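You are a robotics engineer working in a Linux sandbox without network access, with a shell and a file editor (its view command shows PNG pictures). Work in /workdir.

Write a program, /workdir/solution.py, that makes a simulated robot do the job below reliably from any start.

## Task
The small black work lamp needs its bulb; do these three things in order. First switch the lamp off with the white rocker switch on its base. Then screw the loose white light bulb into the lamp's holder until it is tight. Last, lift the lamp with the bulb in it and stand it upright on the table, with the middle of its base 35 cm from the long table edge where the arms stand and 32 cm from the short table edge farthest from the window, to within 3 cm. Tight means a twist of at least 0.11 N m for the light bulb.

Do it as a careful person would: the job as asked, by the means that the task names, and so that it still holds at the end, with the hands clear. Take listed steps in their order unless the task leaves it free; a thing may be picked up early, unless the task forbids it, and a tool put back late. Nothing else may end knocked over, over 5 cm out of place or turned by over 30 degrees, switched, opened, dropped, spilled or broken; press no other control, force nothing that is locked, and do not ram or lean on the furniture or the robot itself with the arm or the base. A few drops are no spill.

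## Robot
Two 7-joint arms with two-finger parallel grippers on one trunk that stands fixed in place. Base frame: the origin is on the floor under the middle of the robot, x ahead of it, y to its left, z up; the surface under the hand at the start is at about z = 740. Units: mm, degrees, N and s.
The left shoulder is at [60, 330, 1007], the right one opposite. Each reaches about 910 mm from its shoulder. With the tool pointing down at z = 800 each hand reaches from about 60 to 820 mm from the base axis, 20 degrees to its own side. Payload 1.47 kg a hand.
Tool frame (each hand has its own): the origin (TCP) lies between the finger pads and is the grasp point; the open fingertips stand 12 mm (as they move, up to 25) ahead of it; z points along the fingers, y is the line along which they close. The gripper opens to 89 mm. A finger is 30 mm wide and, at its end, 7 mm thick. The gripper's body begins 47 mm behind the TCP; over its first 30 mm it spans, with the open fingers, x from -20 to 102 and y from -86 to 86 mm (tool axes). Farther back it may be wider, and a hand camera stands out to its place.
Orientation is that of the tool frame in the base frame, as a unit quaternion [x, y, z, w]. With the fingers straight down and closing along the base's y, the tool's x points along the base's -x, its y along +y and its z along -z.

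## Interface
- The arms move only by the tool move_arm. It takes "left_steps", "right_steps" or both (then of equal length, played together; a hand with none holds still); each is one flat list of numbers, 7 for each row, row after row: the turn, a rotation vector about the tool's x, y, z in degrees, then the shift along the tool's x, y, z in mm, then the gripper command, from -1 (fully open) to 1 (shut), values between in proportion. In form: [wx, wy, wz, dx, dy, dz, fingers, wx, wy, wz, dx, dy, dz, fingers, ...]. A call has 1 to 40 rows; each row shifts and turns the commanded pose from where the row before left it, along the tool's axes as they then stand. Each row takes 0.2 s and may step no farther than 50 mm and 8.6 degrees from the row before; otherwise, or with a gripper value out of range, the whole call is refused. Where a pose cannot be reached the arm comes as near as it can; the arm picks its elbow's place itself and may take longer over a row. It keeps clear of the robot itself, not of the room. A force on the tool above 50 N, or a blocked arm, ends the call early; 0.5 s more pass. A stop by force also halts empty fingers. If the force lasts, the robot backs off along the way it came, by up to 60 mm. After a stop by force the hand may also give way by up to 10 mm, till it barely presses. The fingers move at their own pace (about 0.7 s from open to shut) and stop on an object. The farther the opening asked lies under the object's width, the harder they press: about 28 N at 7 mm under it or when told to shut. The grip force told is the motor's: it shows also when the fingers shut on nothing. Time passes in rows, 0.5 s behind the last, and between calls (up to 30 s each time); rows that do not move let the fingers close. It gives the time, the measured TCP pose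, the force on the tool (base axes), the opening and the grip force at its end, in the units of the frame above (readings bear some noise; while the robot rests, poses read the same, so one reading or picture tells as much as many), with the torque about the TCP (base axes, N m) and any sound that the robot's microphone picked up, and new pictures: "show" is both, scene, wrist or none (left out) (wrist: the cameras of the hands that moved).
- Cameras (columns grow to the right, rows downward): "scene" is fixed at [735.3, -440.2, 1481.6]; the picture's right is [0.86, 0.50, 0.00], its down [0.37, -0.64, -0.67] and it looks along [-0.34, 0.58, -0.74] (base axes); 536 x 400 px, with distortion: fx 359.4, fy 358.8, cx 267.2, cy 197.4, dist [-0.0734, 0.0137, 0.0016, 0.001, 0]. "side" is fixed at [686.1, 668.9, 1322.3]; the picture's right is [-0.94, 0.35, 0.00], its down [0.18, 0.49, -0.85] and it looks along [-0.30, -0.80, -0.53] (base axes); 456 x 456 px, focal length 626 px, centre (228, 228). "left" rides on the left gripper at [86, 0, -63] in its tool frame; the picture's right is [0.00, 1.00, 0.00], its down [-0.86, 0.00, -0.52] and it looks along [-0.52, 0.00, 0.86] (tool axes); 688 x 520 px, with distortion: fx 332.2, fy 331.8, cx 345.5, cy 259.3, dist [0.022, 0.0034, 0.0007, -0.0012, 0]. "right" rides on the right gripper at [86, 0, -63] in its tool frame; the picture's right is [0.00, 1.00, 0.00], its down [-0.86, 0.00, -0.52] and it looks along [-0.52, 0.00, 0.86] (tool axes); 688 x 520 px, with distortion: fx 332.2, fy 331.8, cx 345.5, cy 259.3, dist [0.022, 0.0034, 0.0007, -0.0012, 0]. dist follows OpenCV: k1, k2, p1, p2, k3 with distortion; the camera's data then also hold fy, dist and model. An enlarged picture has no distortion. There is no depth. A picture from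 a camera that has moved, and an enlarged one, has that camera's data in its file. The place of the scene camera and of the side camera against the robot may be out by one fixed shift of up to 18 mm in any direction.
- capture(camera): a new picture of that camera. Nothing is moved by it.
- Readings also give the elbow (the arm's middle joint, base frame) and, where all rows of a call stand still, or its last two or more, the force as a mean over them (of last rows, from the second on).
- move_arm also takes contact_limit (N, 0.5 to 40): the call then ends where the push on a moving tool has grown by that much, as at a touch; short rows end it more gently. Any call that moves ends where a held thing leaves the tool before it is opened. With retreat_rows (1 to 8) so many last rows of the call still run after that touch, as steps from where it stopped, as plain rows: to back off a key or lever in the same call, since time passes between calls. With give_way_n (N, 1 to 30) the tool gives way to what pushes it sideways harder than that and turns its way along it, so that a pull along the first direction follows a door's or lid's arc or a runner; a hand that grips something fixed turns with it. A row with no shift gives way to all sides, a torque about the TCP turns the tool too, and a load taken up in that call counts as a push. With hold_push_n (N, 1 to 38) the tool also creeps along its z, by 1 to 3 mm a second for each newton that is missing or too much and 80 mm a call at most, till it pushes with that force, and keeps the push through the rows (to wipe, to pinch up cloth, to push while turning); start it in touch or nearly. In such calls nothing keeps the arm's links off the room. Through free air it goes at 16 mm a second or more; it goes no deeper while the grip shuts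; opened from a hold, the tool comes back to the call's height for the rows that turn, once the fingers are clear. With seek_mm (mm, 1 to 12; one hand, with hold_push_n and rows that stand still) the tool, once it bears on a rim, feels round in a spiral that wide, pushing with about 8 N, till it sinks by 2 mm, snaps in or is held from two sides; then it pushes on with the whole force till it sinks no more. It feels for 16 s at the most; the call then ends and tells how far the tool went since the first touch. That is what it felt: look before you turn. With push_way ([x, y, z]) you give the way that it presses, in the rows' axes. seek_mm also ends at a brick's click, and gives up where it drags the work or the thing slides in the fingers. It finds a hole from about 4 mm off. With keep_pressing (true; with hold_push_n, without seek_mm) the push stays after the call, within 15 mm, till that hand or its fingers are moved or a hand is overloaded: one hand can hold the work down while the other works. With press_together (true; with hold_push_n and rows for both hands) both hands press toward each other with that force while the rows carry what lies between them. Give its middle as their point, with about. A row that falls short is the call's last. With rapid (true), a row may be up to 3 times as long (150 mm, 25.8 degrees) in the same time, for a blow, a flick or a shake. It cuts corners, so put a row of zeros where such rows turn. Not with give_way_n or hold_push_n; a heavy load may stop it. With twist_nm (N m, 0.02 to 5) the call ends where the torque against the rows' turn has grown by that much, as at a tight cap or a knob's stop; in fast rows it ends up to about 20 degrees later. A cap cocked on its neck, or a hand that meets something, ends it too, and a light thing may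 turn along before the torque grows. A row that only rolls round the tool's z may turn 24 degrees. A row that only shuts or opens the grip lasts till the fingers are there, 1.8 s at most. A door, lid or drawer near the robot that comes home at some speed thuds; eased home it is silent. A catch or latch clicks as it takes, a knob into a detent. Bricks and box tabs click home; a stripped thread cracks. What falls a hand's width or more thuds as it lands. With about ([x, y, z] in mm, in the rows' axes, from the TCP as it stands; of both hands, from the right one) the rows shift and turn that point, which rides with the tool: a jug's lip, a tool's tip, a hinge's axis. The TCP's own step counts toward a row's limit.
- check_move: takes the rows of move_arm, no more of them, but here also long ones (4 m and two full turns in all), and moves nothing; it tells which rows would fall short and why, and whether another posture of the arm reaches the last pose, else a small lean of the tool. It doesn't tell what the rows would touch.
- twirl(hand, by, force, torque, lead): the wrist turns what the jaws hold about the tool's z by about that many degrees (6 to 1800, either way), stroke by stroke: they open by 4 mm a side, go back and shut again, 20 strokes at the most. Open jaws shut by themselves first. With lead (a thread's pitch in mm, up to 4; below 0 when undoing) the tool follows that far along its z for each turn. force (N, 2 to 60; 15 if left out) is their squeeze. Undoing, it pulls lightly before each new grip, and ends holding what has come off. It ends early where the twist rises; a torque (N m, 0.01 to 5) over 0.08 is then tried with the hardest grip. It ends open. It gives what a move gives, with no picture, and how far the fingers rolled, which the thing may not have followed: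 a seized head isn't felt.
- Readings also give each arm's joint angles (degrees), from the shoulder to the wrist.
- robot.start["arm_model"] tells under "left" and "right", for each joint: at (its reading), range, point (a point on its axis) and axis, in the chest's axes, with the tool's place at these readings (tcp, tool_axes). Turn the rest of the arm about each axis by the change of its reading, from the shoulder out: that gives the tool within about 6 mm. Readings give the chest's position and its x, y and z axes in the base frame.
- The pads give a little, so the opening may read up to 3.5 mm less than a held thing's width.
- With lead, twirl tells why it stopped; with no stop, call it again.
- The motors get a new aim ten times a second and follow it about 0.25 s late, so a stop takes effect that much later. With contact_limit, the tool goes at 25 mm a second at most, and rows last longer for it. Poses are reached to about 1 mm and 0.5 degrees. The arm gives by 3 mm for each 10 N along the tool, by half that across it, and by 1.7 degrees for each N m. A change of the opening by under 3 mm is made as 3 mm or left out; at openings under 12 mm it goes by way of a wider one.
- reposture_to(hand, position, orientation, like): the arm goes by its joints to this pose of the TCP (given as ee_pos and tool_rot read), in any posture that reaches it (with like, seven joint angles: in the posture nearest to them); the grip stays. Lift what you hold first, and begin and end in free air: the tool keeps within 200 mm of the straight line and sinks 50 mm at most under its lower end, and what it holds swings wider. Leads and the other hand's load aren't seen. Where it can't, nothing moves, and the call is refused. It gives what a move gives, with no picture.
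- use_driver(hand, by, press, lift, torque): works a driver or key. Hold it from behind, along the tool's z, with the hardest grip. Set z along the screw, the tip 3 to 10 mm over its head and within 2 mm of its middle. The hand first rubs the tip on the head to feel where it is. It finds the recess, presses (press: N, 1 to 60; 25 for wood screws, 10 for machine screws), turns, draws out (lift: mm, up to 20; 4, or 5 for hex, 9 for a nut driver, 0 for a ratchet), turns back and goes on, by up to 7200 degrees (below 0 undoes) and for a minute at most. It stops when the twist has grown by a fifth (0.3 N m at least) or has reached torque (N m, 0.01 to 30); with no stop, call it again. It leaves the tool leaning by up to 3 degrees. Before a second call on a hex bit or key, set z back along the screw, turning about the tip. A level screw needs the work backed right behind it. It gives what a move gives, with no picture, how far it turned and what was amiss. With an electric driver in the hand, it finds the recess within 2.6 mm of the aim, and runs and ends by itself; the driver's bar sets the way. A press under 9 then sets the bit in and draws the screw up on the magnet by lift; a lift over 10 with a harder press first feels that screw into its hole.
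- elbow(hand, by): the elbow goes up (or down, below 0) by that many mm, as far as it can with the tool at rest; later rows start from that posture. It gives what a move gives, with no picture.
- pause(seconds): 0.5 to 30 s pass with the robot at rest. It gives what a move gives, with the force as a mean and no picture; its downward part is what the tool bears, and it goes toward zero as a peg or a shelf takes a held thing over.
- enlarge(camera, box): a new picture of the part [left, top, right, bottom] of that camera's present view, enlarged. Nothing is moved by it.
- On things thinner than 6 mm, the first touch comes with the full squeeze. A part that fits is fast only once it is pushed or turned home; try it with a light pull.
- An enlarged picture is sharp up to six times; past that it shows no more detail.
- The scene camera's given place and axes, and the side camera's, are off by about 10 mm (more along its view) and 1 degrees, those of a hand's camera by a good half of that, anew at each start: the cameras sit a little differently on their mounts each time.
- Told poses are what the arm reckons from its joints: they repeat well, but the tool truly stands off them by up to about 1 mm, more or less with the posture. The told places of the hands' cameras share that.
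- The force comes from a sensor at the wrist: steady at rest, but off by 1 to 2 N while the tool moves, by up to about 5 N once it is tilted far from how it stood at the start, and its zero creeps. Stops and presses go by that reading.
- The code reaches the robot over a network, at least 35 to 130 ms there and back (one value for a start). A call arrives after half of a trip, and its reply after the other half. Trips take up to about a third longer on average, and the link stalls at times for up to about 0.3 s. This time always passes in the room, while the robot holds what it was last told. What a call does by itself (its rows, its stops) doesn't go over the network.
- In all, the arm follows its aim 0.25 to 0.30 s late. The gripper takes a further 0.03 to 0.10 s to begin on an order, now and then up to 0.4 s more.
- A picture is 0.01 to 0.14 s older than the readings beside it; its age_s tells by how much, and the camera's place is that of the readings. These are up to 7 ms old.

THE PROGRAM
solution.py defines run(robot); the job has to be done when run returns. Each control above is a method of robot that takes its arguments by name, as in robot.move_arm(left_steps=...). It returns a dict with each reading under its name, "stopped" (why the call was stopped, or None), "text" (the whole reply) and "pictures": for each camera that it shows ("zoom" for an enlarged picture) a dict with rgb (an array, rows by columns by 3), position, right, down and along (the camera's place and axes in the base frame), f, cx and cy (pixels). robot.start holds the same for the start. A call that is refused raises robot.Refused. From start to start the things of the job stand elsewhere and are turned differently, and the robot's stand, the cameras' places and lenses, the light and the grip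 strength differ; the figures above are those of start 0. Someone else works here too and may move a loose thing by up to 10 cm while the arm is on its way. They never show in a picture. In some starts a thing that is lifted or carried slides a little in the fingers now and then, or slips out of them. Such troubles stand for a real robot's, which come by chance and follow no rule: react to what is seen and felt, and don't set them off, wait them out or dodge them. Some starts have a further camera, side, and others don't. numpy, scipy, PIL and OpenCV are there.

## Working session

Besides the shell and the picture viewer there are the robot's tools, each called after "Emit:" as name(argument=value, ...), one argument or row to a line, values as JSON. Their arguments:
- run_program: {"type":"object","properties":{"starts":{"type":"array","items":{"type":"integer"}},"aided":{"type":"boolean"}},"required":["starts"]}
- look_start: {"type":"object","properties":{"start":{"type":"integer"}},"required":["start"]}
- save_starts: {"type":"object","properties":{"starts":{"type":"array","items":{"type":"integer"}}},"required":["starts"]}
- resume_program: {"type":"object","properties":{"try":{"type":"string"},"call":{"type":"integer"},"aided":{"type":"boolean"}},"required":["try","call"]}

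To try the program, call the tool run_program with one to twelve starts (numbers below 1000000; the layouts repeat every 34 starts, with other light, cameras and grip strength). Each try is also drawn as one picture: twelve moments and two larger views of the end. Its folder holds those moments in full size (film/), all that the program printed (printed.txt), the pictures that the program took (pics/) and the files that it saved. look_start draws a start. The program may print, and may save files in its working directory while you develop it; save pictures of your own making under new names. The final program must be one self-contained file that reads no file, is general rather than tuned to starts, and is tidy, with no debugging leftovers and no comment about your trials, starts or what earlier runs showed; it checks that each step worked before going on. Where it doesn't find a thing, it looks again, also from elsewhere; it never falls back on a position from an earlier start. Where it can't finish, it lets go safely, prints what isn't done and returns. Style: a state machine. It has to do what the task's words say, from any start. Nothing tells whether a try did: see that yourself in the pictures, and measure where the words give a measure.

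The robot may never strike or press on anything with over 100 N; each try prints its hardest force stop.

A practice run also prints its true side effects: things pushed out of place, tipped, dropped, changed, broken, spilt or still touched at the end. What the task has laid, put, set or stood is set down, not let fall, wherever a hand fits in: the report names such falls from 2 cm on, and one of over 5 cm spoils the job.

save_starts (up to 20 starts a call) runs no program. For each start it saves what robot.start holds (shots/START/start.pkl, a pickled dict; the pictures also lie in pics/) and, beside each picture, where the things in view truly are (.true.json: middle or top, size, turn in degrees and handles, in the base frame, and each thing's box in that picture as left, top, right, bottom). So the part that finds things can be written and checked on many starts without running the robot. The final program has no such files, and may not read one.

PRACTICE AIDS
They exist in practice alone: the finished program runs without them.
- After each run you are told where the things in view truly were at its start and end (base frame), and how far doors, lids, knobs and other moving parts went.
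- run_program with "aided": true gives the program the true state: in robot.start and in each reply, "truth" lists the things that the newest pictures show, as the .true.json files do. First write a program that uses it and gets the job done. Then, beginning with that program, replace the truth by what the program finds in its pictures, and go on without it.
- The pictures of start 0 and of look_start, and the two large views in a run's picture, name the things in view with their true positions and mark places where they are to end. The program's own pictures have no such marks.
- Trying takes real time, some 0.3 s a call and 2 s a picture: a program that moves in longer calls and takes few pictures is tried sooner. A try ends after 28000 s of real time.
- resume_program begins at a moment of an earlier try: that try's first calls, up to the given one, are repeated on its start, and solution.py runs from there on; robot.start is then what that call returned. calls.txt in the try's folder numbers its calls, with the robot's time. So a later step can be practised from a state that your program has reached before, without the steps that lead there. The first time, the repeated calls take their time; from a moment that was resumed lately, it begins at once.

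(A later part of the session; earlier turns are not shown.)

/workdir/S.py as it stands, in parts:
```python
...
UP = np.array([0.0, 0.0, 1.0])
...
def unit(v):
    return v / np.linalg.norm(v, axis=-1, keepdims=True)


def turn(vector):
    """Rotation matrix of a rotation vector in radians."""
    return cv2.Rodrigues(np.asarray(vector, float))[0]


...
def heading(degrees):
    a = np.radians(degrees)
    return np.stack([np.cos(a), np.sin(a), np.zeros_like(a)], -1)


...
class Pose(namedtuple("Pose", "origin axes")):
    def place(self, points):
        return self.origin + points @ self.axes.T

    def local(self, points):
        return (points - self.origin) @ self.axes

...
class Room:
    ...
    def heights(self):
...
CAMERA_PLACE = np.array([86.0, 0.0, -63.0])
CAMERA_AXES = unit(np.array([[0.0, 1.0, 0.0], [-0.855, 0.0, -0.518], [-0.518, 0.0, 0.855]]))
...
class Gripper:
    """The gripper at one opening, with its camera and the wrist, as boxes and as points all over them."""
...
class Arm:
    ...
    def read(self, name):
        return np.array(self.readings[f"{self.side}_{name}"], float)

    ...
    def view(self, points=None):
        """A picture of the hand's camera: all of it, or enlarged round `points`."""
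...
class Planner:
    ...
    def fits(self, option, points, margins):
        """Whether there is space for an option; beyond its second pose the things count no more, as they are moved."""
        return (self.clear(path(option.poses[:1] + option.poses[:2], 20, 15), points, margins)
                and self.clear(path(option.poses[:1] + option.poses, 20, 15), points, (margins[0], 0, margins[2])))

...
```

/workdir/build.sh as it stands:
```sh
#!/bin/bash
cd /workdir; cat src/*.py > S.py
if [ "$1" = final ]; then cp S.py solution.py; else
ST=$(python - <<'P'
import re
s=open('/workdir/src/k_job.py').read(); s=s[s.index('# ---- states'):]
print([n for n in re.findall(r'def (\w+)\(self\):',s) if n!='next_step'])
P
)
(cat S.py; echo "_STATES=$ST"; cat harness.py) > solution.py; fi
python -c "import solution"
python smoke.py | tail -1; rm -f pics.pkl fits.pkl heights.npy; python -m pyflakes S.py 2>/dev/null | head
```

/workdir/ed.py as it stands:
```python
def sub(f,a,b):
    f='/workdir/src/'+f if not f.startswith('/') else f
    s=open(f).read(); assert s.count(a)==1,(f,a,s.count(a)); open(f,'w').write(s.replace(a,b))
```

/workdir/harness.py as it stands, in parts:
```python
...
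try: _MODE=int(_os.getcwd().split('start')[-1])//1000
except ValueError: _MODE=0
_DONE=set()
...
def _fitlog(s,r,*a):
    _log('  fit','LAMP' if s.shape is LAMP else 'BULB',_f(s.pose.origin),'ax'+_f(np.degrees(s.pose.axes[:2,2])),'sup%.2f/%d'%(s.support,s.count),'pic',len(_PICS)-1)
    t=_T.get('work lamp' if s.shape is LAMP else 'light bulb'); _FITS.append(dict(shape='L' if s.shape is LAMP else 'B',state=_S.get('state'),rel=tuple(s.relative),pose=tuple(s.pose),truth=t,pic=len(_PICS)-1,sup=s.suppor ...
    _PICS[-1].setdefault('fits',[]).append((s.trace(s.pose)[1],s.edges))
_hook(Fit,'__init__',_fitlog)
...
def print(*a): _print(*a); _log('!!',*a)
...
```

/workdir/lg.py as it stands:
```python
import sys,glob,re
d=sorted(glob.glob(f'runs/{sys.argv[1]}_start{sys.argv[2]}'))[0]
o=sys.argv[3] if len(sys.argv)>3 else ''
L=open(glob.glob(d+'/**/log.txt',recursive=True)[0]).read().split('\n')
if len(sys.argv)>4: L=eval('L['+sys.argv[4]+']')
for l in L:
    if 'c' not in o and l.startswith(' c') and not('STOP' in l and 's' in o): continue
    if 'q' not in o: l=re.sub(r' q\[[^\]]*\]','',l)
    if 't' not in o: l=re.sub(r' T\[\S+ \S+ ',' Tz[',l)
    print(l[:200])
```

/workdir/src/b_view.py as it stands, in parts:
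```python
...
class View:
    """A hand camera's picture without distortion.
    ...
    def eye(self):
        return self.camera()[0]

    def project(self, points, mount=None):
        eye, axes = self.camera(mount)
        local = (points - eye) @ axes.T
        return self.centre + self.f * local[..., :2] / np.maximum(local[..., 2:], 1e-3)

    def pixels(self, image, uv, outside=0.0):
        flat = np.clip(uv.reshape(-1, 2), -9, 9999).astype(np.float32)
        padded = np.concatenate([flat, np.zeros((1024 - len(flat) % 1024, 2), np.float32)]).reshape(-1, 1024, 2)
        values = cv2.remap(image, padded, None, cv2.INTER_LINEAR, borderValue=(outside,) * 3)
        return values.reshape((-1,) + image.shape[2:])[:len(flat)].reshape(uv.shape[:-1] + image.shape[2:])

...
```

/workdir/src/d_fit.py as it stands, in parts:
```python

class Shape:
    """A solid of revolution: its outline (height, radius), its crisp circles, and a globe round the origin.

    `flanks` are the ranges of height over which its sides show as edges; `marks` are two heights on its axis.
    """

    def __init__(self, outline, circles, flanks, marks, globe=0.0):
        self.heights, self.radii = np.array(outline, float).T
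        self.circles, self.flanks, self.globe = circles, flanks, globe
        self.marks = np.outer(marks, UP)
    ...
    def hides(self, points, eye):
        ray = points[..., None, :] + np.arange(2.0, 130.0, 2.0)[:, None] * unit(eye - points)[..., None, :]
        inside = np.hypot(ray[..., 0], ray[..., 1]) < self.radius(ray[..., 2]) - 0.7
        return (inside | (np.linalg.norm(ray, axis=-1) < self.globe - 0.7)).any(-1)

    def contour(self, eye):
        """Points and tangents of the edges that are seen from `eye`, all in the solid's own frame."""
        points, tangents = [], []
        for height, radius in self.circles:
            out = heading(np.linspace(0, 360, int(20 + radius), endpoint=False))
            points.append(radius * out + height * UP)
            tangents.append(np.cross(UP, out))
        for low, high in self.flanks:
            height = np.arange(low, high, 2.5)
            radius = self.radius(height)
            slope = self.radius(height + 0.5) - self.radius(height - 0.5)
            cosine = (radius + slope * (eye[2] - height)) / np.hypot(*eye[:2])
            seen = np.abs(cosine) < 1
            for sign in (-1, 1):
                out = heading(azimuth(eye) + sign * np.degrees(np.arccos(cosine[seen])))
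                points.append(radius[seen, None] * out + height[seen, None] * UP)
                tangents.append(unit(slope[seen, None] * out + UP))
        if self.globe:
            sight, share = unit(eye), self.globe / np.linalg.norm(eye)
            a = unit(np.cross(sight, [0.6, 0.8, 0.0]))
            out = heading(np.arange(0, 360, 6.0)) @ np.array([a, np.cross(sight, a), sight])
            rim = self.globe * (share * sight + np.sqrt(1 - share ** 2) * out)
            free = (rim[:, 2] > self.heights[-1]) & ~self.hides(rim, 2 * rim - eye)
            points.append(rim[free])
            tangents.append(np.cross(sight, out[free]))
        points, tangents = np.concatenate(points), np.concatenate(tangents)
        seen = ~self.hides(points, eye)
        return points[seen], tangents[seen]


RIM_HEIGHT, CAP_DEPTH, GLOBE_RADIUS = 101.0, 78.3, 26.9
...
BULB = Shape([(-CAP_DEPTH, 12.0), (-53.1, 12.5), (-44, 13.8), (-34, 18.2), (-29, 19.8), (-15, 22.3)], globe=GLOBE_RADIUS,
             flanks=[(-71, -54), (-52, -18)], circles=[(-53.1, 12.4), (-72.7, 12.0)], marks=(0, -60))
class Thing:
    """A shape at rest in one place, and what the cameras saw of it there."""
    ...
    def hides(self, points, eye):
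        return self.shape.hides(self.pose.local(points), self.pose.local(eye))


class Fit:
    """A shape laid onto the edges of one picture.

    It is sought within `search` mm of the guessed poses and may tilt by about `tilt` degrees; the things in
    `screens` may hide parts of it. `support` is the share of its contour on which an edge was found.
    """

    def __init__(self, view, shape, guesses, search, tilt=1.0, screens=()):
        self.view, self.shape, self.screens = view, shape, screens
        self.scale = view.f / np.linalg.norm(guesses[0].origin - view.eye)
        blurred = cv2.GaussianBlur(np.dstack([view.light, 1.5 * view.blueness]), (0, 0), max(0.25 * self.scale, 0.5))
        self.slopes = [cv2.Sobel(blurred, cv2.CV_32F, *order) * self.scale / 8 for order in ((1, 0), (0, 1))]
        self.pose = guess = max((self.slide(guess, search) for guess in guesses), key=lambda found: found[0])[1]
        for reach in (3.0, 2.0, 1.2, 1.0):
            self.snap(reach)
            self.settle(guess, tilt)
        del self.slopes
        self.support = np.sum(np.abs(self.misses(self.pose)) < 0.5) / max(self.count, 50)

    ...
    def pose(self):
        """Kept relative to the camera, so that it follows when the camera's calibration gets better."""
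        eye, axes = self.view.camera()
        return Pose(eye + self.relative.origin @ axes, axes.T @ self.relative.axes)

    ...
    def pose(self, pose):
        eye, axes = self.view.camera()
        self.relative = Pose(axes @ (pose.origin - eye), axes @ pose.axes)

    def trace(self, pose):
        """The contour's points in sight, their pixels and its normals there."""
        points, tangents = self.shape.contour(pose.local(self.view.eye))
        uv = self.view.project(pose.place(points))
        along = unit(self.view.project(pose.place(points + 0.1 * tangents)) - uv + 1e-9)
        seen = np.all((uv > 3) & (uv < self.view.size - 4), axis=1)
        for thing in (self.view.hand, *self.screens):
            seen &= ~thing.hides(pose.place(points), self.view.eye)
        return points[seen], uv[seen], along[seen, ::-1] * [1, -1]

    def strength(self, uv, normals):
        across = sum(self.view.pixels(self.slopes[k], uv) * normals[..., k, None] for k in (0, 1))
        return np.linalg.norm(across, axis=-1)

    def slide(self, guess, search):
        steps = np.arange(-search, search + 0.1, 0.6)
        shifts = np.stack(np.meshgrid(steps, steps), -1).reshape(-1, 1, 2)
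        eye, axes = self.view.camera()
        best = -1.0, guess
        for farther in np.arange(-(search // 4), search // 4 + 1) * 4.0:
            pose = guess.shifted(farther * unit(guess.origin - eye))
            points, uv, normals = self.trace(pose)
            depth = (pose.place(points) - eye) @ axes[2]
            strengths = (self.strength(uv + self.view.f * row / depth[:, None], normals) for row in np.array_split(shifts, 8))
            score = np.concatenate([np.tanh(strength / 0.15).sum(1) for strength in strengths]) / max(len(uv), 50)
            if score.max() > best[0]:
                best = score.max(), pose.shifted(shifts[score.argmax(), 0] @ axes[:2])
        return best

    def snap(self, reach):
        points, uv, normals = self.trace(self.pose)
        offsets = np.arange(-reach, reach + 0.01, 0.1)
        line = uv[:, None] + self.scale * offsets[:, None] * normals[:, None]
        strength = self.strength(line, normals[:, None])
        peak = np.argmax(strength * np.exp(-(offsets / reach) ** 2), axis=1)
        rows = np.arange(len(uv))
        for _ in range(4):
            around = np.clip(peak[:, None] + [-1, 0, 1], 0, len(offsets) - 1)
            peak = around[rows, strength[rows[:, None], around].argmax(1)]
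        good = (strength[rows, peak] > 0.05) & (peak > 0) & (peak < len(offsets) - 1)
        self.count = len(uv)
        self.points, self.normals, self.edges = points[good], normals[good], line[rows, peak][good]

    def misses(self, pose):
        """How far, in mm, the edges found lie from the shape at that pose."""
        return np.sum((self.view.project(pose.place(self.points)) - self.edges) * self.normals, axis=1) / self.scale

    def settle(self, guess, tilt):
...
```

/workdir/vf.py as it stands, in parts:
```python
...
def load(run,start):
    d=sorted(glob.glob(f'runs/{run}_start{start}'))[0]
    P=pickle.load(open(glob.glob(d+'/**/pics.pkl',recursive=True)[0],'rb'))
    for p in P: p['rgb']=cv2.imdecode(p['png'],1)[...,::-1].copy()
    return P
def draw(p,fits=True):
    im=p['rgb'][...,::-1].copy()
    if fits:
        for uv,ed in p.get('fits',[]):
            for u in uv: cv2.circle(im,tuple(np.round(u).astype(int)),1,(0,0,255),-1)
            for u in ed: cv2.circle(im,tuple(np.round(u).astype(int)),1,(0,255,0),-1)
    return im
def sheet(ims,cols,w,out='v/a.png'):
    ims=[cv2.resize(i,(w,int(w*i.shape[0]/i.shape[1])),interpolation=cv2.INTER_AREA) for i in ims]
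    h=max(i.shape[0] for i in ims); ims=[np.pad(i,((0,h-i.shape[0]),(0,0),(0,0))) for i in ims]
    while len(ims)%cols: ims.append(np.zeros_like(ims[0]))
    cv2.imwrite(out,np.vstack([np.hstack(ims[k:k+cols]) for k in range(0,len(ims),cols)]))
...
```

```bash
cd /workdir && python lg.py 024 4005 s | grep -A3 "== insert_bulb" | head -12; python lg.py 024 3001 s | grep -A8 "== insert_bulb" | head -30; python - <<'P'
from vf import *
A=load('024',1023); B=load('024',4005); C=load('024',3001)
def ins(P): return [i for i,p in enumerate(P) if p['state']=='insert_bulb']
print(ins(A),ins(B),ins(C))
sheet([draw(A[30]),draw(A[41]),draw(B[ins(B)[0]]),draw(B[ins(B)[1]])]+[draw(C[i]) for i in ins(C)[:5]],3,430)
P
```

```text
== insert_bulb cpu29 mem341
  fit BULB [499.5 -51.4 945.8] ax[0.3 0.1] sup0.93/118 pic 20
  TRUTH light bulb [502.0, 104.0, 922.0] yaw -92.0 tilt 8
  option right lean20 side240 cam240 [240] gaps [109 32 133] cpu34
--
== insert_bulb cpu50 mem357
  fit BULB [376.8 -405.4 1063.7] ax[-0.4 0.8] sup0.43/92 pic 32
!! insert_bulb: the bulb is not where it was expected
== recover cpu54 mem357
--
== insert_bulb cpu68 mem381
  fit BULB [394.3 -389.2 1071.6] ax[2.8 2.0] sup0.42/108 pic 43
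== insert_bulb cpu80 mem405
  fit BULB [550.7 -47.5 941.3] ax[-0.2 0.9] sup0.84/118 pic 54
  TRUTH light bulb [644.0, 21.0, 925.0] yaw -92.0 tilt 8
  option left lean21 side241 cam240 [240] gaps [56 35 136] cpu84
  fit BULB [636.3 3.5 949.8] ax[-11.4 -17.6] sup0.40/111 pic 55
!! insert_bulb: the bulb is not where it was expected
== recover cpu87 mem405
  TRUTH light bulb [435.0, 133.0, 1028.0] yaw -92.0 tilt 8
  TRUTH light bulb [472.0, 439.0, 1029.0] yaw -49.0 tilt 10
--
== insert_bulb cpu100 mem415
  fit BULB [467.0 439.0 1053.7] ax[-3.9 16.8] sup0.67/106 pic 66
  TRUTH light bulb [651.0, 30.0, 920.0] yaw -92.0 tilt 21
  option left lean38 side241 cam240 [240] gaps [61 30 131] cpu104
  fit BULB [649.5 29.5 942.8] ax[-13.7 -9.1] sup0.70/104 pic 67
  TRUTH light bulb [638.0, 21.0, 903.0] yaw -94.0 tilt 4
  fit BULB [638.1 23.9 925.5] ax[-3.4 -0.2] sup0.78/113 pic 68
  fit LAMP [642.0 26.4 739.7] ax[0.3 0.1] sup0.80/177 pic 68
  TRUTH light bulb [641.0, 24.0, 903.0] yaw -95.0 tilt 1
[30, 41, 52, 63, 74, 85, 96, 107, 118] [20, 21, 32, 43, 54, 65, 76, 87, 98, 109, 120] [54, 55, 66, 67, 68, 69, 70, 71]
```

View /workdir/v/a.png

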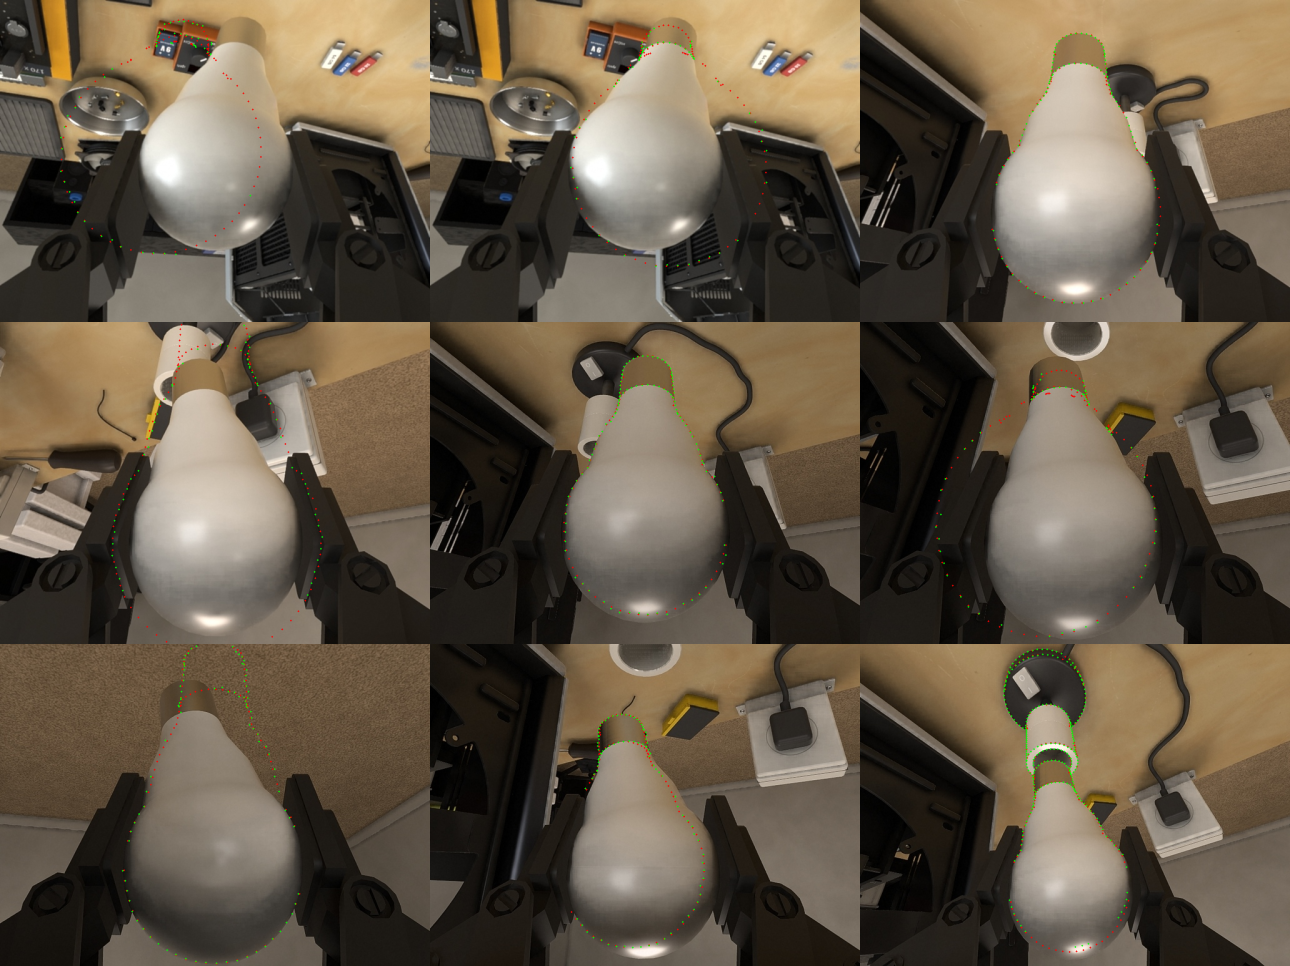

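```bash
cd /workdir && python lg.py 024 6006 c | awk '/== lift_lamp/{p=1} p' | grep -v "TRUTH light\|obs lamp" | grep -E "^==|^!!|TRUTH work|conta=3.5|conta=10|fit LAMP|goal|rocker|option.*lean[56]5" | sed 's/STOP.*/STOP/; s/cpu.*//; s/ move_ / /; s/conta=//' | head -90 | cut -c1-110
```

```text
== lift_lamp 
  option right lean65 side168 cam168 None gaps [62 0 6] 
  fit LAMP [637.9 3.7 739.0] ax[0.5 -0.6] sup0.84/154 pic 39
  TRUTH work lamp [638.0, 4.0, 833.0] yaw -160.0 tilt 0
== carry_lamp 
  fit LAMP [638.3 7.2 782.4] ax[0.6 -0.9] sup0.83/132 pic 40
!! INJECT slip
 c217 r n8 3.50 t356 [628.1 -14.0 861.3] F[-1.0 -1.3 1.1] Tz[-0.040] w44.4 STOP
  TRUTH work lamp [630.0, -14.0, 791.0] yaw -161.0 tilt 0
  TRUTH work lamp [639.0, 0.0, 790.0] yaw -167.0 tilt 0
!! carry_lamp: the lamp was held back on its way
== recover 
== set_lamp_down 
 c219 r n26 10.00 t359 [637.9 1.3 860.6] F[-2.0 -0.6 -0.2] Tz[0.020] w44.0 STOP
  TRUTH work lamp [640.0, 1.0, 791.0] yaw -167.0 tilt 0
  TRUTH work lamp [639.0, 0.0, 790.0] yaw -167.0 tilt 0
== inspect_lamp 
  fit LAMP [639.8 1.5 740.1] ax[-0.1 0.1] sup0.86/178 pic 42
  rocker [103.00 0.29]
== lift_lamp 
  option right lean65 side165 cam165 None gaps [64 0 6] 
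  fit LAMP [639.1 2.6 739.4] ax[0.4 -0.5] sup0.76/153 pic 43
  TRUTH work lamp [637.0, 1.0, 808.0] yaw -160.0 tilt 0
== carry_lamp 
  fit LAMP [644.8 -12.9 789.4] ax[-0.3 -0.8] sup0.42/121 pic 44
!! carry_lamp: the lamp slid in the fingers
== recover 
== set_lamp_down 
 c232 r n26 10.00 t389 [638.5 1.6 842.1] F[-1.0 -0.2 -2.7] Tz[0.090] w34.8 STOP
  TRUTH work lamp [638.0, 2.0, 790.0] yaw -160.0 tilt 0
== inspect_lamp 
  fit LAMP [638.1 2.8 740.2] ax[-0.2 0.1] sup0.88/178 pic 46
  rocker [111.00 0.28]
== lift_lamp 
  option right lean65 side169 cam169 None gaps [62 0 6] 
  fit LAMP [638.2 4.0 739.0] ax[0.3 -0.6] sup0.87/152 pic 47
  TRUTH work lamp [639.0, 1.0, 833.0] yaw -159.0 tilt 0
== carry_lamp 
  fit LAMP [639.8 3.6 782.0] ax[0.1 -0.4] sup0.88/131 pic 48
 c244 r n8 3.50 t419 [621.6 -22.6 860.9] F[-1.3 0.5 -5.8] Tz[-0.090] w36.3 
  TRUTH work lamp [622.0, -23.0, 833.0] yaw -148.0 tilt 1
 c245 r n8 3.50 t421 [603.8 -51.2 861.4] F[-1.2 0.1 -5.5] Tz[-0.070] w36.3 
  TRUTH work lamp [604.0, -51.0, 833.0] yaw -142.0 tilt 0
 c246 r n8 3.50 t423 [589.8 -73.6 860.4] F[-0.4 0.0 -5.9] Tz[-0.020] w40.3 STOP
  TRUTH work lamp [591.0, -70.0, 800.0] yaw -158.0 tilt 3
  TRUTH work lamp [597.0, -54.0, 801.0] yaw -161.0 tilt 2
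!! carry_lamp: the lamp was held back on its way
== recover 
== set_lamp_down 
 c248 r n27 10.00 t427 [598.4 -57.0 852.1] F[-1.2 0.5 -3.1] Tz[-0.060] w40.7 STOP
  TRUTH work lamp [597.0, -55.0, 791.0] yaw -161.0 tilt 2
  TRUTH work lamp [597.0, -54.0, 790.0] yaw -161.0 tilt 0
== inspect_lamp 
  fit LAMP [597.5 -52.9 739.8] ax[-0.1 0.1] sup0.86/174 pic 50
  rocker [108.00 0.47]
== lift_lamp 
  option right lean65 side207 cam207 None gaps [11 6 6] 
  fit LAMP [596.2 -52.7 739.5] ax[0.7 -0.2] sup0.88/150 pic 51
  TRUTH work lamp [597.0, -52.0, 790.0] yaw -161.0 tilt 0
  TRUTH work lamp [596.0, -53.0, 828.0] yaw -162.0 tilt 1
== carry_lamp 
  fit LAMP [596.0 -50.9 777.7] ax[0.0 -0.2] sup0.83/132 pic 52
 c264 r n8 3.50 t468 [597.8 -52.3 861.1] F[-0.9 0.4 -6.1] Tz[0.000] w35.9 
  TRUTH work lamp [597.0, -53.0, 828.0] yaw 177.0 tilt 1
 c265 r n8 3.50 t470 [596.8 -52.8 861.1] F[-1.4 0.7 -5.5] Tz[0.090] w35.9 
  TRUTH work lamp [596.0, -53.0, 828.0] yaw 156.0 tilt 1
 c266 r n8 3.50 t472 [597.4 -52.1 860.6] F[-1.1 1.3 -5.8] Tz[0.150] w35.9 
  TRUTH work lamp [597.0, -52.0, 827.0] yaw 135.0 tilt 1
 c267 r n8 3.50 t474 [596.9 -52.5 861.2] F[-1.3 1.1 -5.9] Tz[0.260] w35.9 
  TRUTH work lamp [595.0, -49.0, 828.0] yaw 114.0 tilt 7
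 c268 r n4 3.50 t476 [597.8 -52.3 860.6] F[-1.1 1.9 -5.6] Tz[0.210] w35.9 
  TRUTH work lamp [596.0, -49.0, 827.0] yaw 104.0 tilt 7
== set_lamp_down 
 c269 r n26 10.00 t480 [597.7 -51.7 828.9] F[-1.1 0.9 -3.6] Tz[0.210] w35.9 STOP
  TRUTH work lamp [594.0, -44.0, 793.0] yaw 105.0 tilt 4
  TRUTH work lamp [593.0, -40.0, 790.0] yaw 128.0 tilt 0
== inspect_lamp 
  fit LAMP [594.5 -38.6 739.8] ax[0.1 -0.3] sup0.74/184 pic 54
  rocker [37.00 0.37]
== lift_lamp 
  option right lean65 side215 cam215 None gaps [36 6 6] 
  fit LAMP [592.1 -38.8 739.6] ax[0.3 -0.2] sup0.86/152 pic 55
  TRUTH work lamp [592.0, -40.0, 833.0] yaw 128.0 tilt 0
== carry_lamp 
  fit LAMP [591.6 -37.7 782.0] ax[0.6 -0.3] sup0.87/131 pic 56
 c285 r n8 3.50 t526 [594.1 -38.7 861.6] F[-1.9 1.8 -6.5] Tz[0.040] w36.3 
  TRUTH work lamp [592.0, -39.0, 834.0] yaw 104.0 tilt 0
 c286 r n8 3.50 t528 [594.3 -38.6 860.8] F[-1.4 2.8 -6.3] Tz[0.150] w36.3 
  TRUTH work lamp [592.0, -38.0, 833.0] yaw 80.0 tilt 0
 c287 r n8 3.50 t530 [595.4 -39.5 861.2] F[-1.0 3.2 -6.6] Tz[0.110] w36.3 
```

View /workdir/runs/024_start6006/film.png

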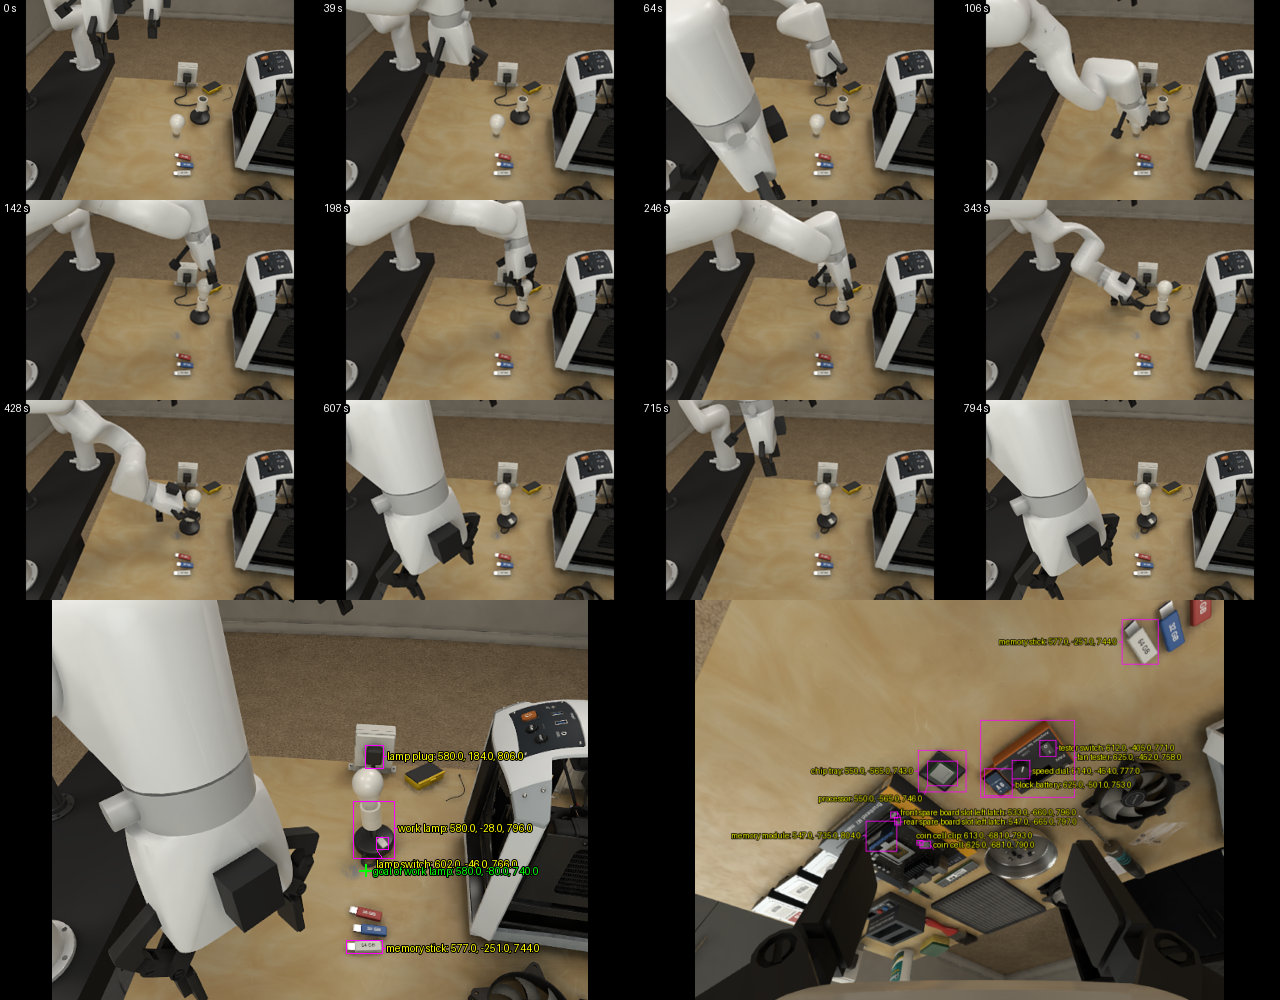

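```bash
cd /workdir && cp -r src src_024 && python - <<'P'
from ed import sub
sub('d_fit.py','''class Fit:
    """A shape laid''','''class Edges:
    """The edges in a picture, at the scale that things have near `point`."""

    def __init__(self, view, point):
        self.view = view
        self.scale = view.f / np.linalg.norm(point - view.eye)
        blurred = cv2.GaussianBlur(np.dstack([view.light, 1.5 * view.blueness]), (0, 0), max(0.25 * self.scale, 0.5))
        self.slopes = [cv2.Sobel(blurred, cv2.CV_32F, *order) * self.scale / 8 for order in ((1, 0), (0, 1))]

    def strength(self, uv, normals):
        across = sum(self.view.pixels(self.slopes[k], uv) * normals[..., k, None] for k in (0, 1))
        return np.linalg.norm(across, axis=-1)

    def merit(self, uv, normals):
        """How well each contour lies on edges that stand out from the texture beside them."""
        on, left, right = (np.tanh(self.strength(uv + d * self.scale * normals, normals) / 0.15) for d in (0, -2.5, 2.5))
        return np.sum(on - (left + right) / 2, axis=-1) / max(uv.shape[-2], 50)


def held_bulb_guess(view, tool, axes):
    """The likeliest pose of a bulb that may have slid in the fingers: first of its globe, then of its neck."""
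    edges = Edges(view, tool.origin)
    steps, found = np.arange(-24.0, 24.1, 0.7), []
    for x in steps:
        centres = tool.place(np.array(list(itertools.product([x], (-1.2, 0, 1.2), steps))))[:, None]
        uv = view.project(centres + globe_rim(view.eye - centres, GLOBE_RADIUS)[0])
        merit = edges.merit(uv, unit(uv - view.project(centres)))
        found.append((merit.max(), centres[merit.argmax(), 0]))
    globe = max(found, key=lambda entry: entry[0])[1]
    sight, found = unit(view.eye - globe), []
    rolls = np.array([turn(a * sight) for a in np.radians(np.arange(-35, 35.1))])
    for pitch in np.radians(np.arange(-36, 36.1, 1.5)):
        pitched = turn(pitch * unit(np.cross(sight, axes[:, 2]))) @ axes
        points, tangents = BULB.contour((view.eye - globe) @ pitched)
        merit = edges.merit(*view.outline(globe + points @ (rolls @ pitched).mT, tangents @ (rolls @ pitched).mT))
        found.append((merit.max(), rolls[merit.argmax()] @ pitched))
    return Pose(globe, max(found, key=lambda entry: entry[0])[1])


class Fit:
    """A shape laid'''.replace('.mT','.swapaxes(1, 2)'))
sub('d_fit.py','''        self.scale = view.f / np.linalg.norm(guesses[0].origin - view.eye)
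        blurred = cv2.GaussianBlur(np.dstack([view.light, 1.5 * view.blueness]), (0, 0), max(0.25 * self.scale, 0.5))
        self.slopes = [cv2.Sobel(blurred, cv2.CV_32F, *order) * self.scale / 8 for order in ((1, 0), (0, 1))]
        self.pose = guess = max((self.slide(guess, search) for guess in guesses), key=lambda found: found[0])[1]
        for reach in (3.0, 2.0, 1.2, 1.0):
            self.snap(reach)
            self.settle(guess, tilt)
        del self.slopes
''','''        edges = Edges(view, guesses[0].origin)
        self.scale = edges.scale
        self.pose = guess = max((self.slide(edges, guess, search) for guess in guesses), key=lambda found: found[0])[1]
        for reach in (3.0, 2.0, 1.2, 1.0):
            self.snap(edges, reach)
            self.settle(guess, tilt)
''')
sub('d_fit.py','''        uv = self.view.project(pose.place(points))
        along = unit(self.view.project(pose.place(points + 0.1 * tangents)) - uv + 1e-9)
''','''        uv, normals = self.view.outline(pose.place(points), tangents @ pose.axes.T)
''')
sub('d_fit.py','''        return points[seen], uv[seen], along[seen, ::-1] * [1, -1]

    def strength(self, uv, normals):
        across = sum(self.view.pixels(self.slopes[k], uv) * normals[..., k, None] for k in (0, 1))
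        return np.linalg.norm(across, axis=-1)

    def slide(self, guess, search):''','''        return points[seen], uv[seen], normals[seen]

    def slide(self, edges, guess, search):''')
sub('d_fit.py','''            strengths = (self.strength(uv + self.view.f * row / depth[:, None], normals) for row in np.array_split(shifts, 8))
            score = np.concatenate([np.tanh(strength / 0.15).sum(1) for strength in strengths]) / max(len(uv), 50)
''','''            score = np.concatenate([edges.merit(uv + self.view.f * row / depth[:, None], normals)
                                    for row in np.array_split(shifts, 8)])
''')
sub('d_fit.py','def snap(self, reach):','def snap(self, edges, reach):')
sub('d_fit.py','strength = self.strength(line, normals[:, None])','strength = edges.strength(line, normals[:, None])')
sub('d_fit.py','self.points, self.normals, self.edges = ','self.points, self.normals, self.found = ')
sub('d_fit.py','- self.edges) *','- self.found) *')
sub('d_fit.py','''            sight, share = unit(eye), self.globe / np.linalg.norm(eye)
            a = unit(np.cross(sight, [0.6, 0.8, 0.0]))
            out = heading(np.arange(0, 360, 6.0)) @ np.array([a, np.cross(sight, a), sight])
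            rim = self.globe * (share * sight + np.sqrt(1 - share ** 2) * out)
            free = (rim[:, 2] > self.heights[-1]) & ~self.hides(rim, 2 * rim - eye)
            points.append(rim[free])
            tangents.append(np.cross(sight, out[free]))
''','''            rim, along = globe_rim(eye, self.globe)
            free = (rim[:, 2] > self.heights[-1]) & ~self.hides(rim, 2 * rim - eye)
            points.append(rim[free])
            tangents.append(along[free])
''')
sub('d_fit.py','''class Shape:
''','''def globe_rim(eye, radius):
    """Points and tangents of the outline that a globe round the origin has from `eye`."""
    sight, share = unit(eye), radius / np.linalg.norm(eye, axis=-1, keepdims=True)
    a, angles = unit(np.cross(sight, [0.6, 0.8, 0.0])), np.radians(np.arange(0, 360, 6.0))[:, None]
    out = np.cos(angles) * a + np.sin(angles) * np.cross(sight, a)
    return radius * (share * sight + np.sqrt(1 - share ** 2) * out), np.cross(sight, out)


class Shape:
''')
sub('b_view.py','''    def pixels(self''','''    def outline(self, points, tangents):
        """The pixels of a contour, and its normals in the picture."""
        uv = self.project(points)
        return uv, unit(self.project(points + 0.1 * tangents) - uv + 1e-9)[..., ::-1] * [1, -1]

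    def pixels(self''')
s=open('harness.py').read().replace("s.edges))","s.found))").replace("except ValueError: _MODE=0","except ValueError: _MODE=0")
open('harness.py','w').write(s)
P
./build.sh
cat > hb.py <<'P'
# offline: in-hand search on stored pictures
import sys,glob,pickle,time; from S import *; from vf import load,sheet,draw
def view_of(p,f):
    pos,q,w=p['hand']; 
    return pos,q,w
rng=np.random.default_rng(0); ims=[]
for d in sorted(glob.glob('runs/02[24]_start*')):
    P=load(d[5:8],d.split('start')[1]); F=pickle.load(open(d+'/fits.pkl','rb')); n=0; out=[]
    for f in F:
        p=P[f['pic']]
        if f['shape']!='B' or f['state']!='insert_bulb' or p['hand'][2] is None or p['hand'][2]>60: continue
        n+=1
        if n>5: break
        pos,q,w=p['hand']; tool=Pose(np.array(pos),Rotation.from_quat(q).as_matrix())
        v=View(p,p['mounts'][p['src']=='right'],Thing(Gripper(w),tool))
        prior=turn(rng.normal(0,0.12,3))@(f['pose'][1] if f['sup']>0.8 else np.eye(3))
        t=time.time(); g=held_bulb_guess(v,tool,prior); fit=Fit(v,BULB,[g],2,5.0); t=time.time()-t
        dd=np.linalg.norm(fit.pose.place(-78*UP)-Pose(*f['pose']).place(-78*UP))
        out.append(f"{f['sup']:.2f}>{fit.support:.2f}/{dd:.1f}")
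        if f['sup']<0.75 or dd>1.5:
            p['fits']=[(fit.trace(fit.pose)[1],fit.found)]; ims.append(draw(p))
    print(d[5:],*out,'%.1fs'%t,flush=True)
print(len(ims)); sheet(ims[:20],5,260)
P
python hb.py
```

```text
Not done: switching the lamp off, screwing the bulb in, standing the lamp at its place.Traceback (most recent call last):
  File "/workdir/hb.py", line 22, in <module>
    print(d[5:],*out,'%.1fs'%t,flush=True)
                             ^
NameError: name 't' is not defined
```

View /workdir/v/a.png

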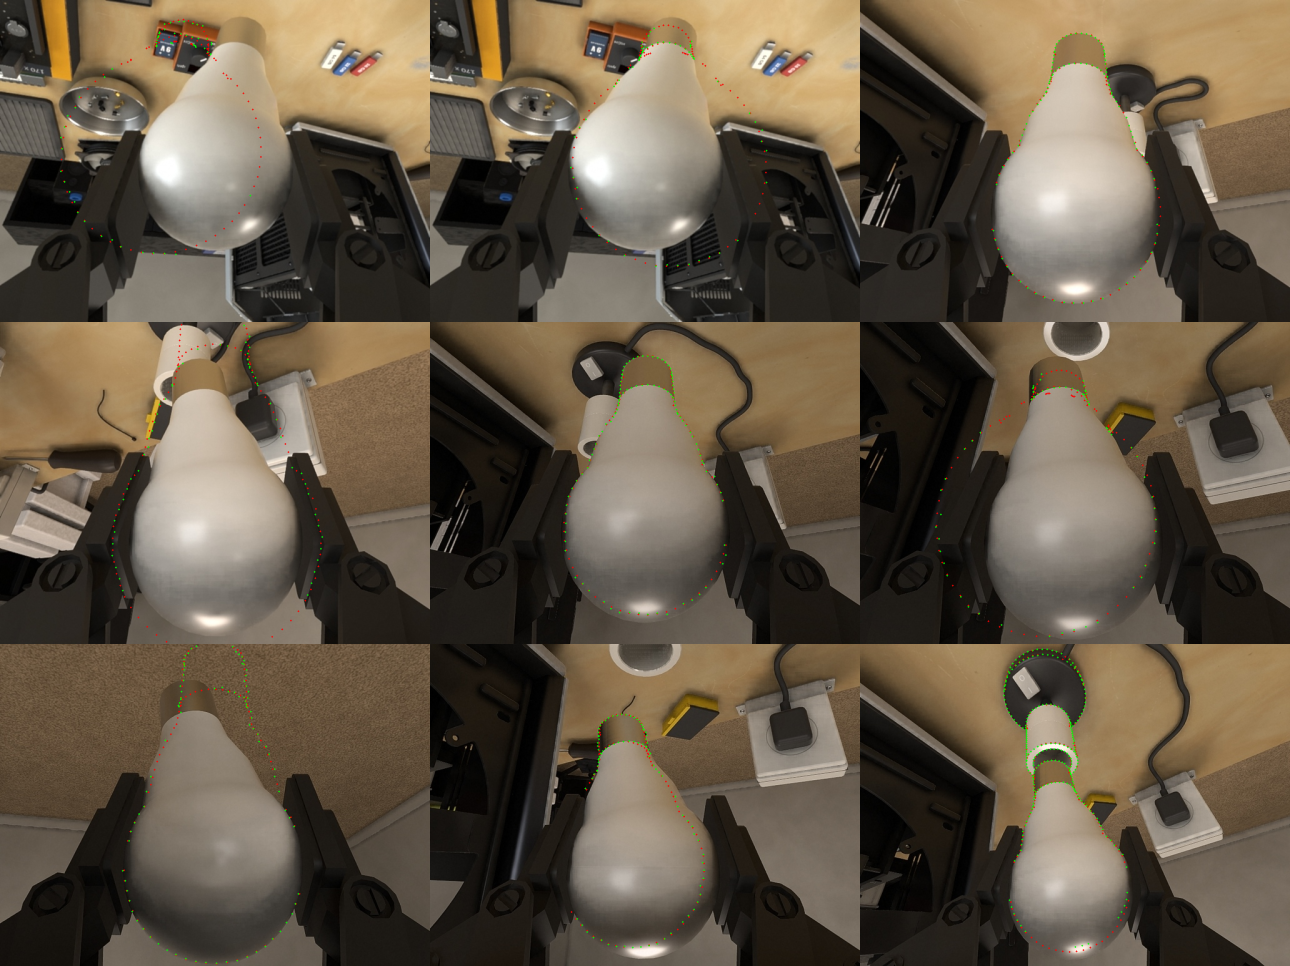

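```bash
cd /workdir && python - <<'P'
s=open('hb.py').read()
s=s.replace(" or p['hand'][2] is None or p['hand'][2]>60"," or any(g['pic']==f['pic'] and g['shape']=='L' for g in F[:F.index(f)] if g is not f)".replace("F[:F.index(f)]","F[:k]"))
s=s.replace("for f in F:","for k,f in enumerate(F):")
s=s.replace("pos,q,w=p['hand']; tool=Pose(np.array(pos),Rotation.from_quat(q).as_matrix())","w=53; ax=np.array([p['right'],p['down'],p['along']]).T@CAMERA_AXES; tool=Pose(np.array(p['position'])-ax@CAMERA_PLACE,ax)")
s=s.replace('''out.append(f"{f['sup']:.2f}>{fit.support:.2f}/{dd:.1f}")''','''out.append(f"{f['sup']:.2f}>{fit.support:.2f}/{dd:.1f}/y{tool.local(fit.pose.origin)[1]:.1f}")''')
open('hb.py','w').write(s)
P
python hb.py
```

```text
022_start205 0.92>0.91/0.1/y-0.3 0.91>0.90/0.1/y-0.4 0.91>0.93/0.1/y-0.4 0.92>0.92/0.1/y-0.4 0.90>0.90/0.1/y-0.4 0.8s
022_start210 0.93>0.93/0.2/y0.4 0.87>0.88/0.1/y0.3 0.86>0.84/0.2/y0.2 0.8s
022_start211 0.91>0.89/0.2/y0.9 0.95>0.93/0.0/y0.9 0.90>0.92/0.1/y0.9 0.8s
022_start214 0.93>0.92/0.0/y-0.1 0.97>0.95/0.1/y-0.0 0.92>0.89/0.1/y-0.0 0.8s
022_start215 0.95>0.94/0.1/y-0.4 0.93>0.94/0.1/y-0.4 0.92>0.89/0.2/y-0.4 0.7s
022_start218 0.90>0.90/0.1/y0.2 0.93>0.93/0.1/y0.2 0.94>0.91/0.2/y0.1 0.96>0.91/0.1/y0.1 0.8s
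022_start221 0.92>0.94/0.1/y-0.6 0.93>0.91/0.1/y-0.5 0.91>0.92/0.0/y-0.6 0.90>0.89/0.0/y-0.6 0.7s
022_start224 0.90>0.89/0.0/y0.0 0.97>0.96/0.1/y-0.0 0.92>0.92/0.2/y-0.1 0.93>0.93/0.1/y-0.1 0.93>0.93/0.1/y-0.1 0.7s
024_start1023 0.33>0.91/31.4/y1.1 0.43>0.91/10.3/y1.2 0.35>0.89/30.3/y1.2 0.40>0.91/30.6/y1.2 0.44>0.90/11.0/y1.2 0.8s
024_start2009 0.93>0.92/0.1/y0.4 0.91>0.92/0.1/y0.2 0.90>0.90/0.1/y0.2 0.89>0.86/0.1/y0.1 0.89>0.61/5.5/y0.7 0.8s
024_start3001 0.84>0.91/2.5/y-0.1 0.40>0.96/10.4/y-0.2 0.67>0.93/27.8/y-0.1 0.70>0.93/4.3/y-0.2 0.78>0.88/3.1/y-0.3 0.9s
024_start4005 0.93>0.93/0.0/y0.8 0.44>0.88/35.9/y0.6 0.43>0.89/16.7/y0.8 0.42>0.91/27.2/y0.9 0.43>0.89/26.1/y0.9 0.8s
024_start5010 0.94>0.90/0.2/y-0.4 0.92>0.95/0.0/y-0.4 0.89>0.90/0.1/y-0.5 0.92>0.92/0.0/y-0.4 0.92>0.92/0.1/y-0.5 0.5s
024_start6006 0.91>0.91/0.1/y1.7 0.93>0.93/0.1/y1.7 0.93>0.89/0.1/y1.7 0.5s
024_start7002 0.97>0.98/0.0/y-0.2 0.94>0.96/0.0/y-0.1 0.97>0.95/0.1/y-0.1 0.91>0.89/0.1/y-0.1 0.95>0.91/0.3/y-0.1 0.9s
024_start9000 0.93>0.95/0.1/y0.3 0.92>0.93/0.1/y0.2 0.90>0.89/0.2/y0.2 0.9s
15
```

View /workdir/v/a.png

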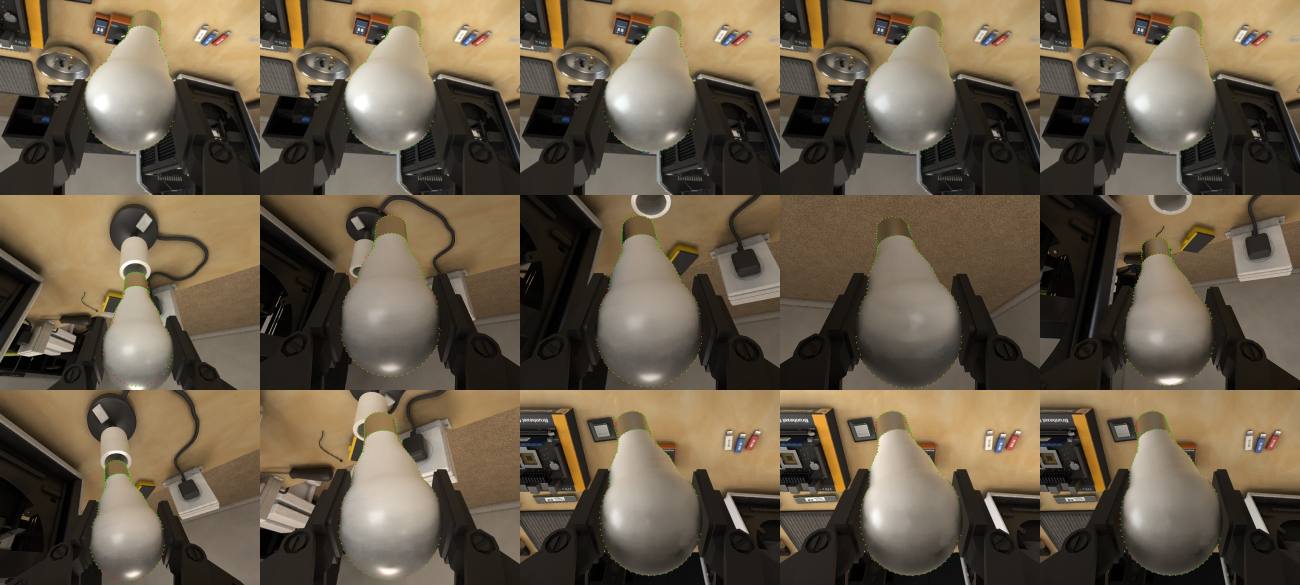

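```bash
cd /workdir && for s in 2009 9000; do python lg.py 024 $s s | awk '/INJECT/{p=1} /== reach_bulb/{p=0} p' | grep -E "TRUTH light|fit BULB|^== [fpi]|place|option.*lean([2-9]|1[0-9])[0-9]* side.* cam" | grep -v "side180 cam180\|side360" | sed 's/cpu.*//' | cut -c1-110; done
```

```text
  TRUTH light bulb [598.0, 21.0, 792.0] yaw -97.0 tilt 0
  place [596.0 84.0 740.0] 0.78
  place [568.0 244.0 740.0] 0.32
  option right lean9 side185 cam185 None gaps [122 72 154] 
  option right lean9 side255 cam255 None gaps [118 72 154] 
  option left lean9 side185 cam185 None gaps [117 72 154] 
  option left lean19 side204 cam280 None gaps [149 69 135] 
== find_bulb 
  place [600.0 20.0 740.0] 0.95
  place [656.0 -12.0 740.0] 0.80
  option right lean9 side225 cam225 None gaps [155 113 199] 
  fit BULB [598.6 20.3 818.5] ax[-0.2 0.1] sup0.94/117 pic 36
== pick_bulb 
  option right lean20 side240 cam240 None gaps [115 10 56] 
  fit BULB [599.5 20.5 818.4] ax[-0.3 0.2] sup0.94/120 pic 37
  TRUTH light bulb [599.0, 21.0, 792.0] yaw -97.0 tilt 1
  TRUTH light bulb [598.0, 21.0, 920.0] yaw -97.0 tilt 1
== insert_bulb 
  fit BULB [600.2 21.0 945.6] ax[0.7 -0.1] sup0.91/105 pic 38
  TRUTH light bulb [599.0, 88.0, 919.0] yaw -97.0 tilt 0
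  option right lean20 side238 cam240 [240] gaps [126 33 134] 
  fit BULB [599.9 88.4 944.1] ax[0.1 0.3] sup0.90/105 pic 39
  TRUTH light bulb [598.0, 89.0, 900.0] yaw -97.0 tilt 0
  fit BULB [599.8 88.8 925.7] ax[0.2 0.0] sup0.89/104 pic 40
  fit BULB [601.4 89.4 925.1] ax[0.2 -0.0] sup0.89/104 pic 41
  TRUTH light bulb [599.0, 89.0, 875.0] yaw -96.0 tilt 0
  fit BULB [600.8 89.0 900.3] ax[-0.1 0.5] sup0.91/85 pic 42
  TRUTH light bulb [601.0, -52.0, 792.0] yaw -96.0 tilt 0
  place [572.0 96.0 740.0] 0.84
  place [540.0 236.0 740.0] 0.32
  option right lean9 side185 cam185 None gaps [125 72 154] 
  option right lean9 side255 cam255 None gaps [141 72 154] 
  option left lean9 side185 cam185 None gaps [123 72 154] 
  option left lean9 side255 cam255 None gaps [141 72 154] 
== find_bulb 
  place [604.0 -52.0 740.0] 0.94
  place [652.0 -28.0 740.0] 0.73
  option left lean9 side225 cam225 None gaps [157 113 199] 
  fit BULB [601.0 -50.7 817.6] ax[0.4 0.0] sup0.91/116 pic 35
== pick_bulb 
  option right lean20 side240 cam240 None gaps [109 10 55] 
  fit BULB [600.4 -50.8 817.9] ax[0.2 0.2] sup0.93/120 pic 36
  TRUTH light bulb [601.0, -52.0, 792.0] yaw -96.0 tilt 1
  TRUTH light bulb [601.0, -51.0, 920.0] yaw -96.0 tilt 1
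== insert_bulb 
  fit BULB [599.3 -50.5 945.5] ax[-0.4 0.3] sup0.93/114 pic 37
  TRUTH light bulb [574.0, 97.0, 920.0] yaw -96.0 tilt 0
  option right lean20 side241 cam240 [240] gaps [104 32 133] 
  fit BULB [573.5 98.1 945.1] ax[0.2 0.2] sup0.92/114 pic 38
  TRUTH light bulb [575.0, 97.0, 900.0] yaw -96.0 tilt 0
  fit BULB [573.5 97.6 925.5] ax[0.2 0.2] sup0.90/112 pic 39
  TRUTH light bulb [574.0, 97.0, 875.0] yaw -96.0 tilt 0
  fit BULB [572.7 97.5 900.4] ax[0.1 -0.1] sup0.87/93 pic 40
```

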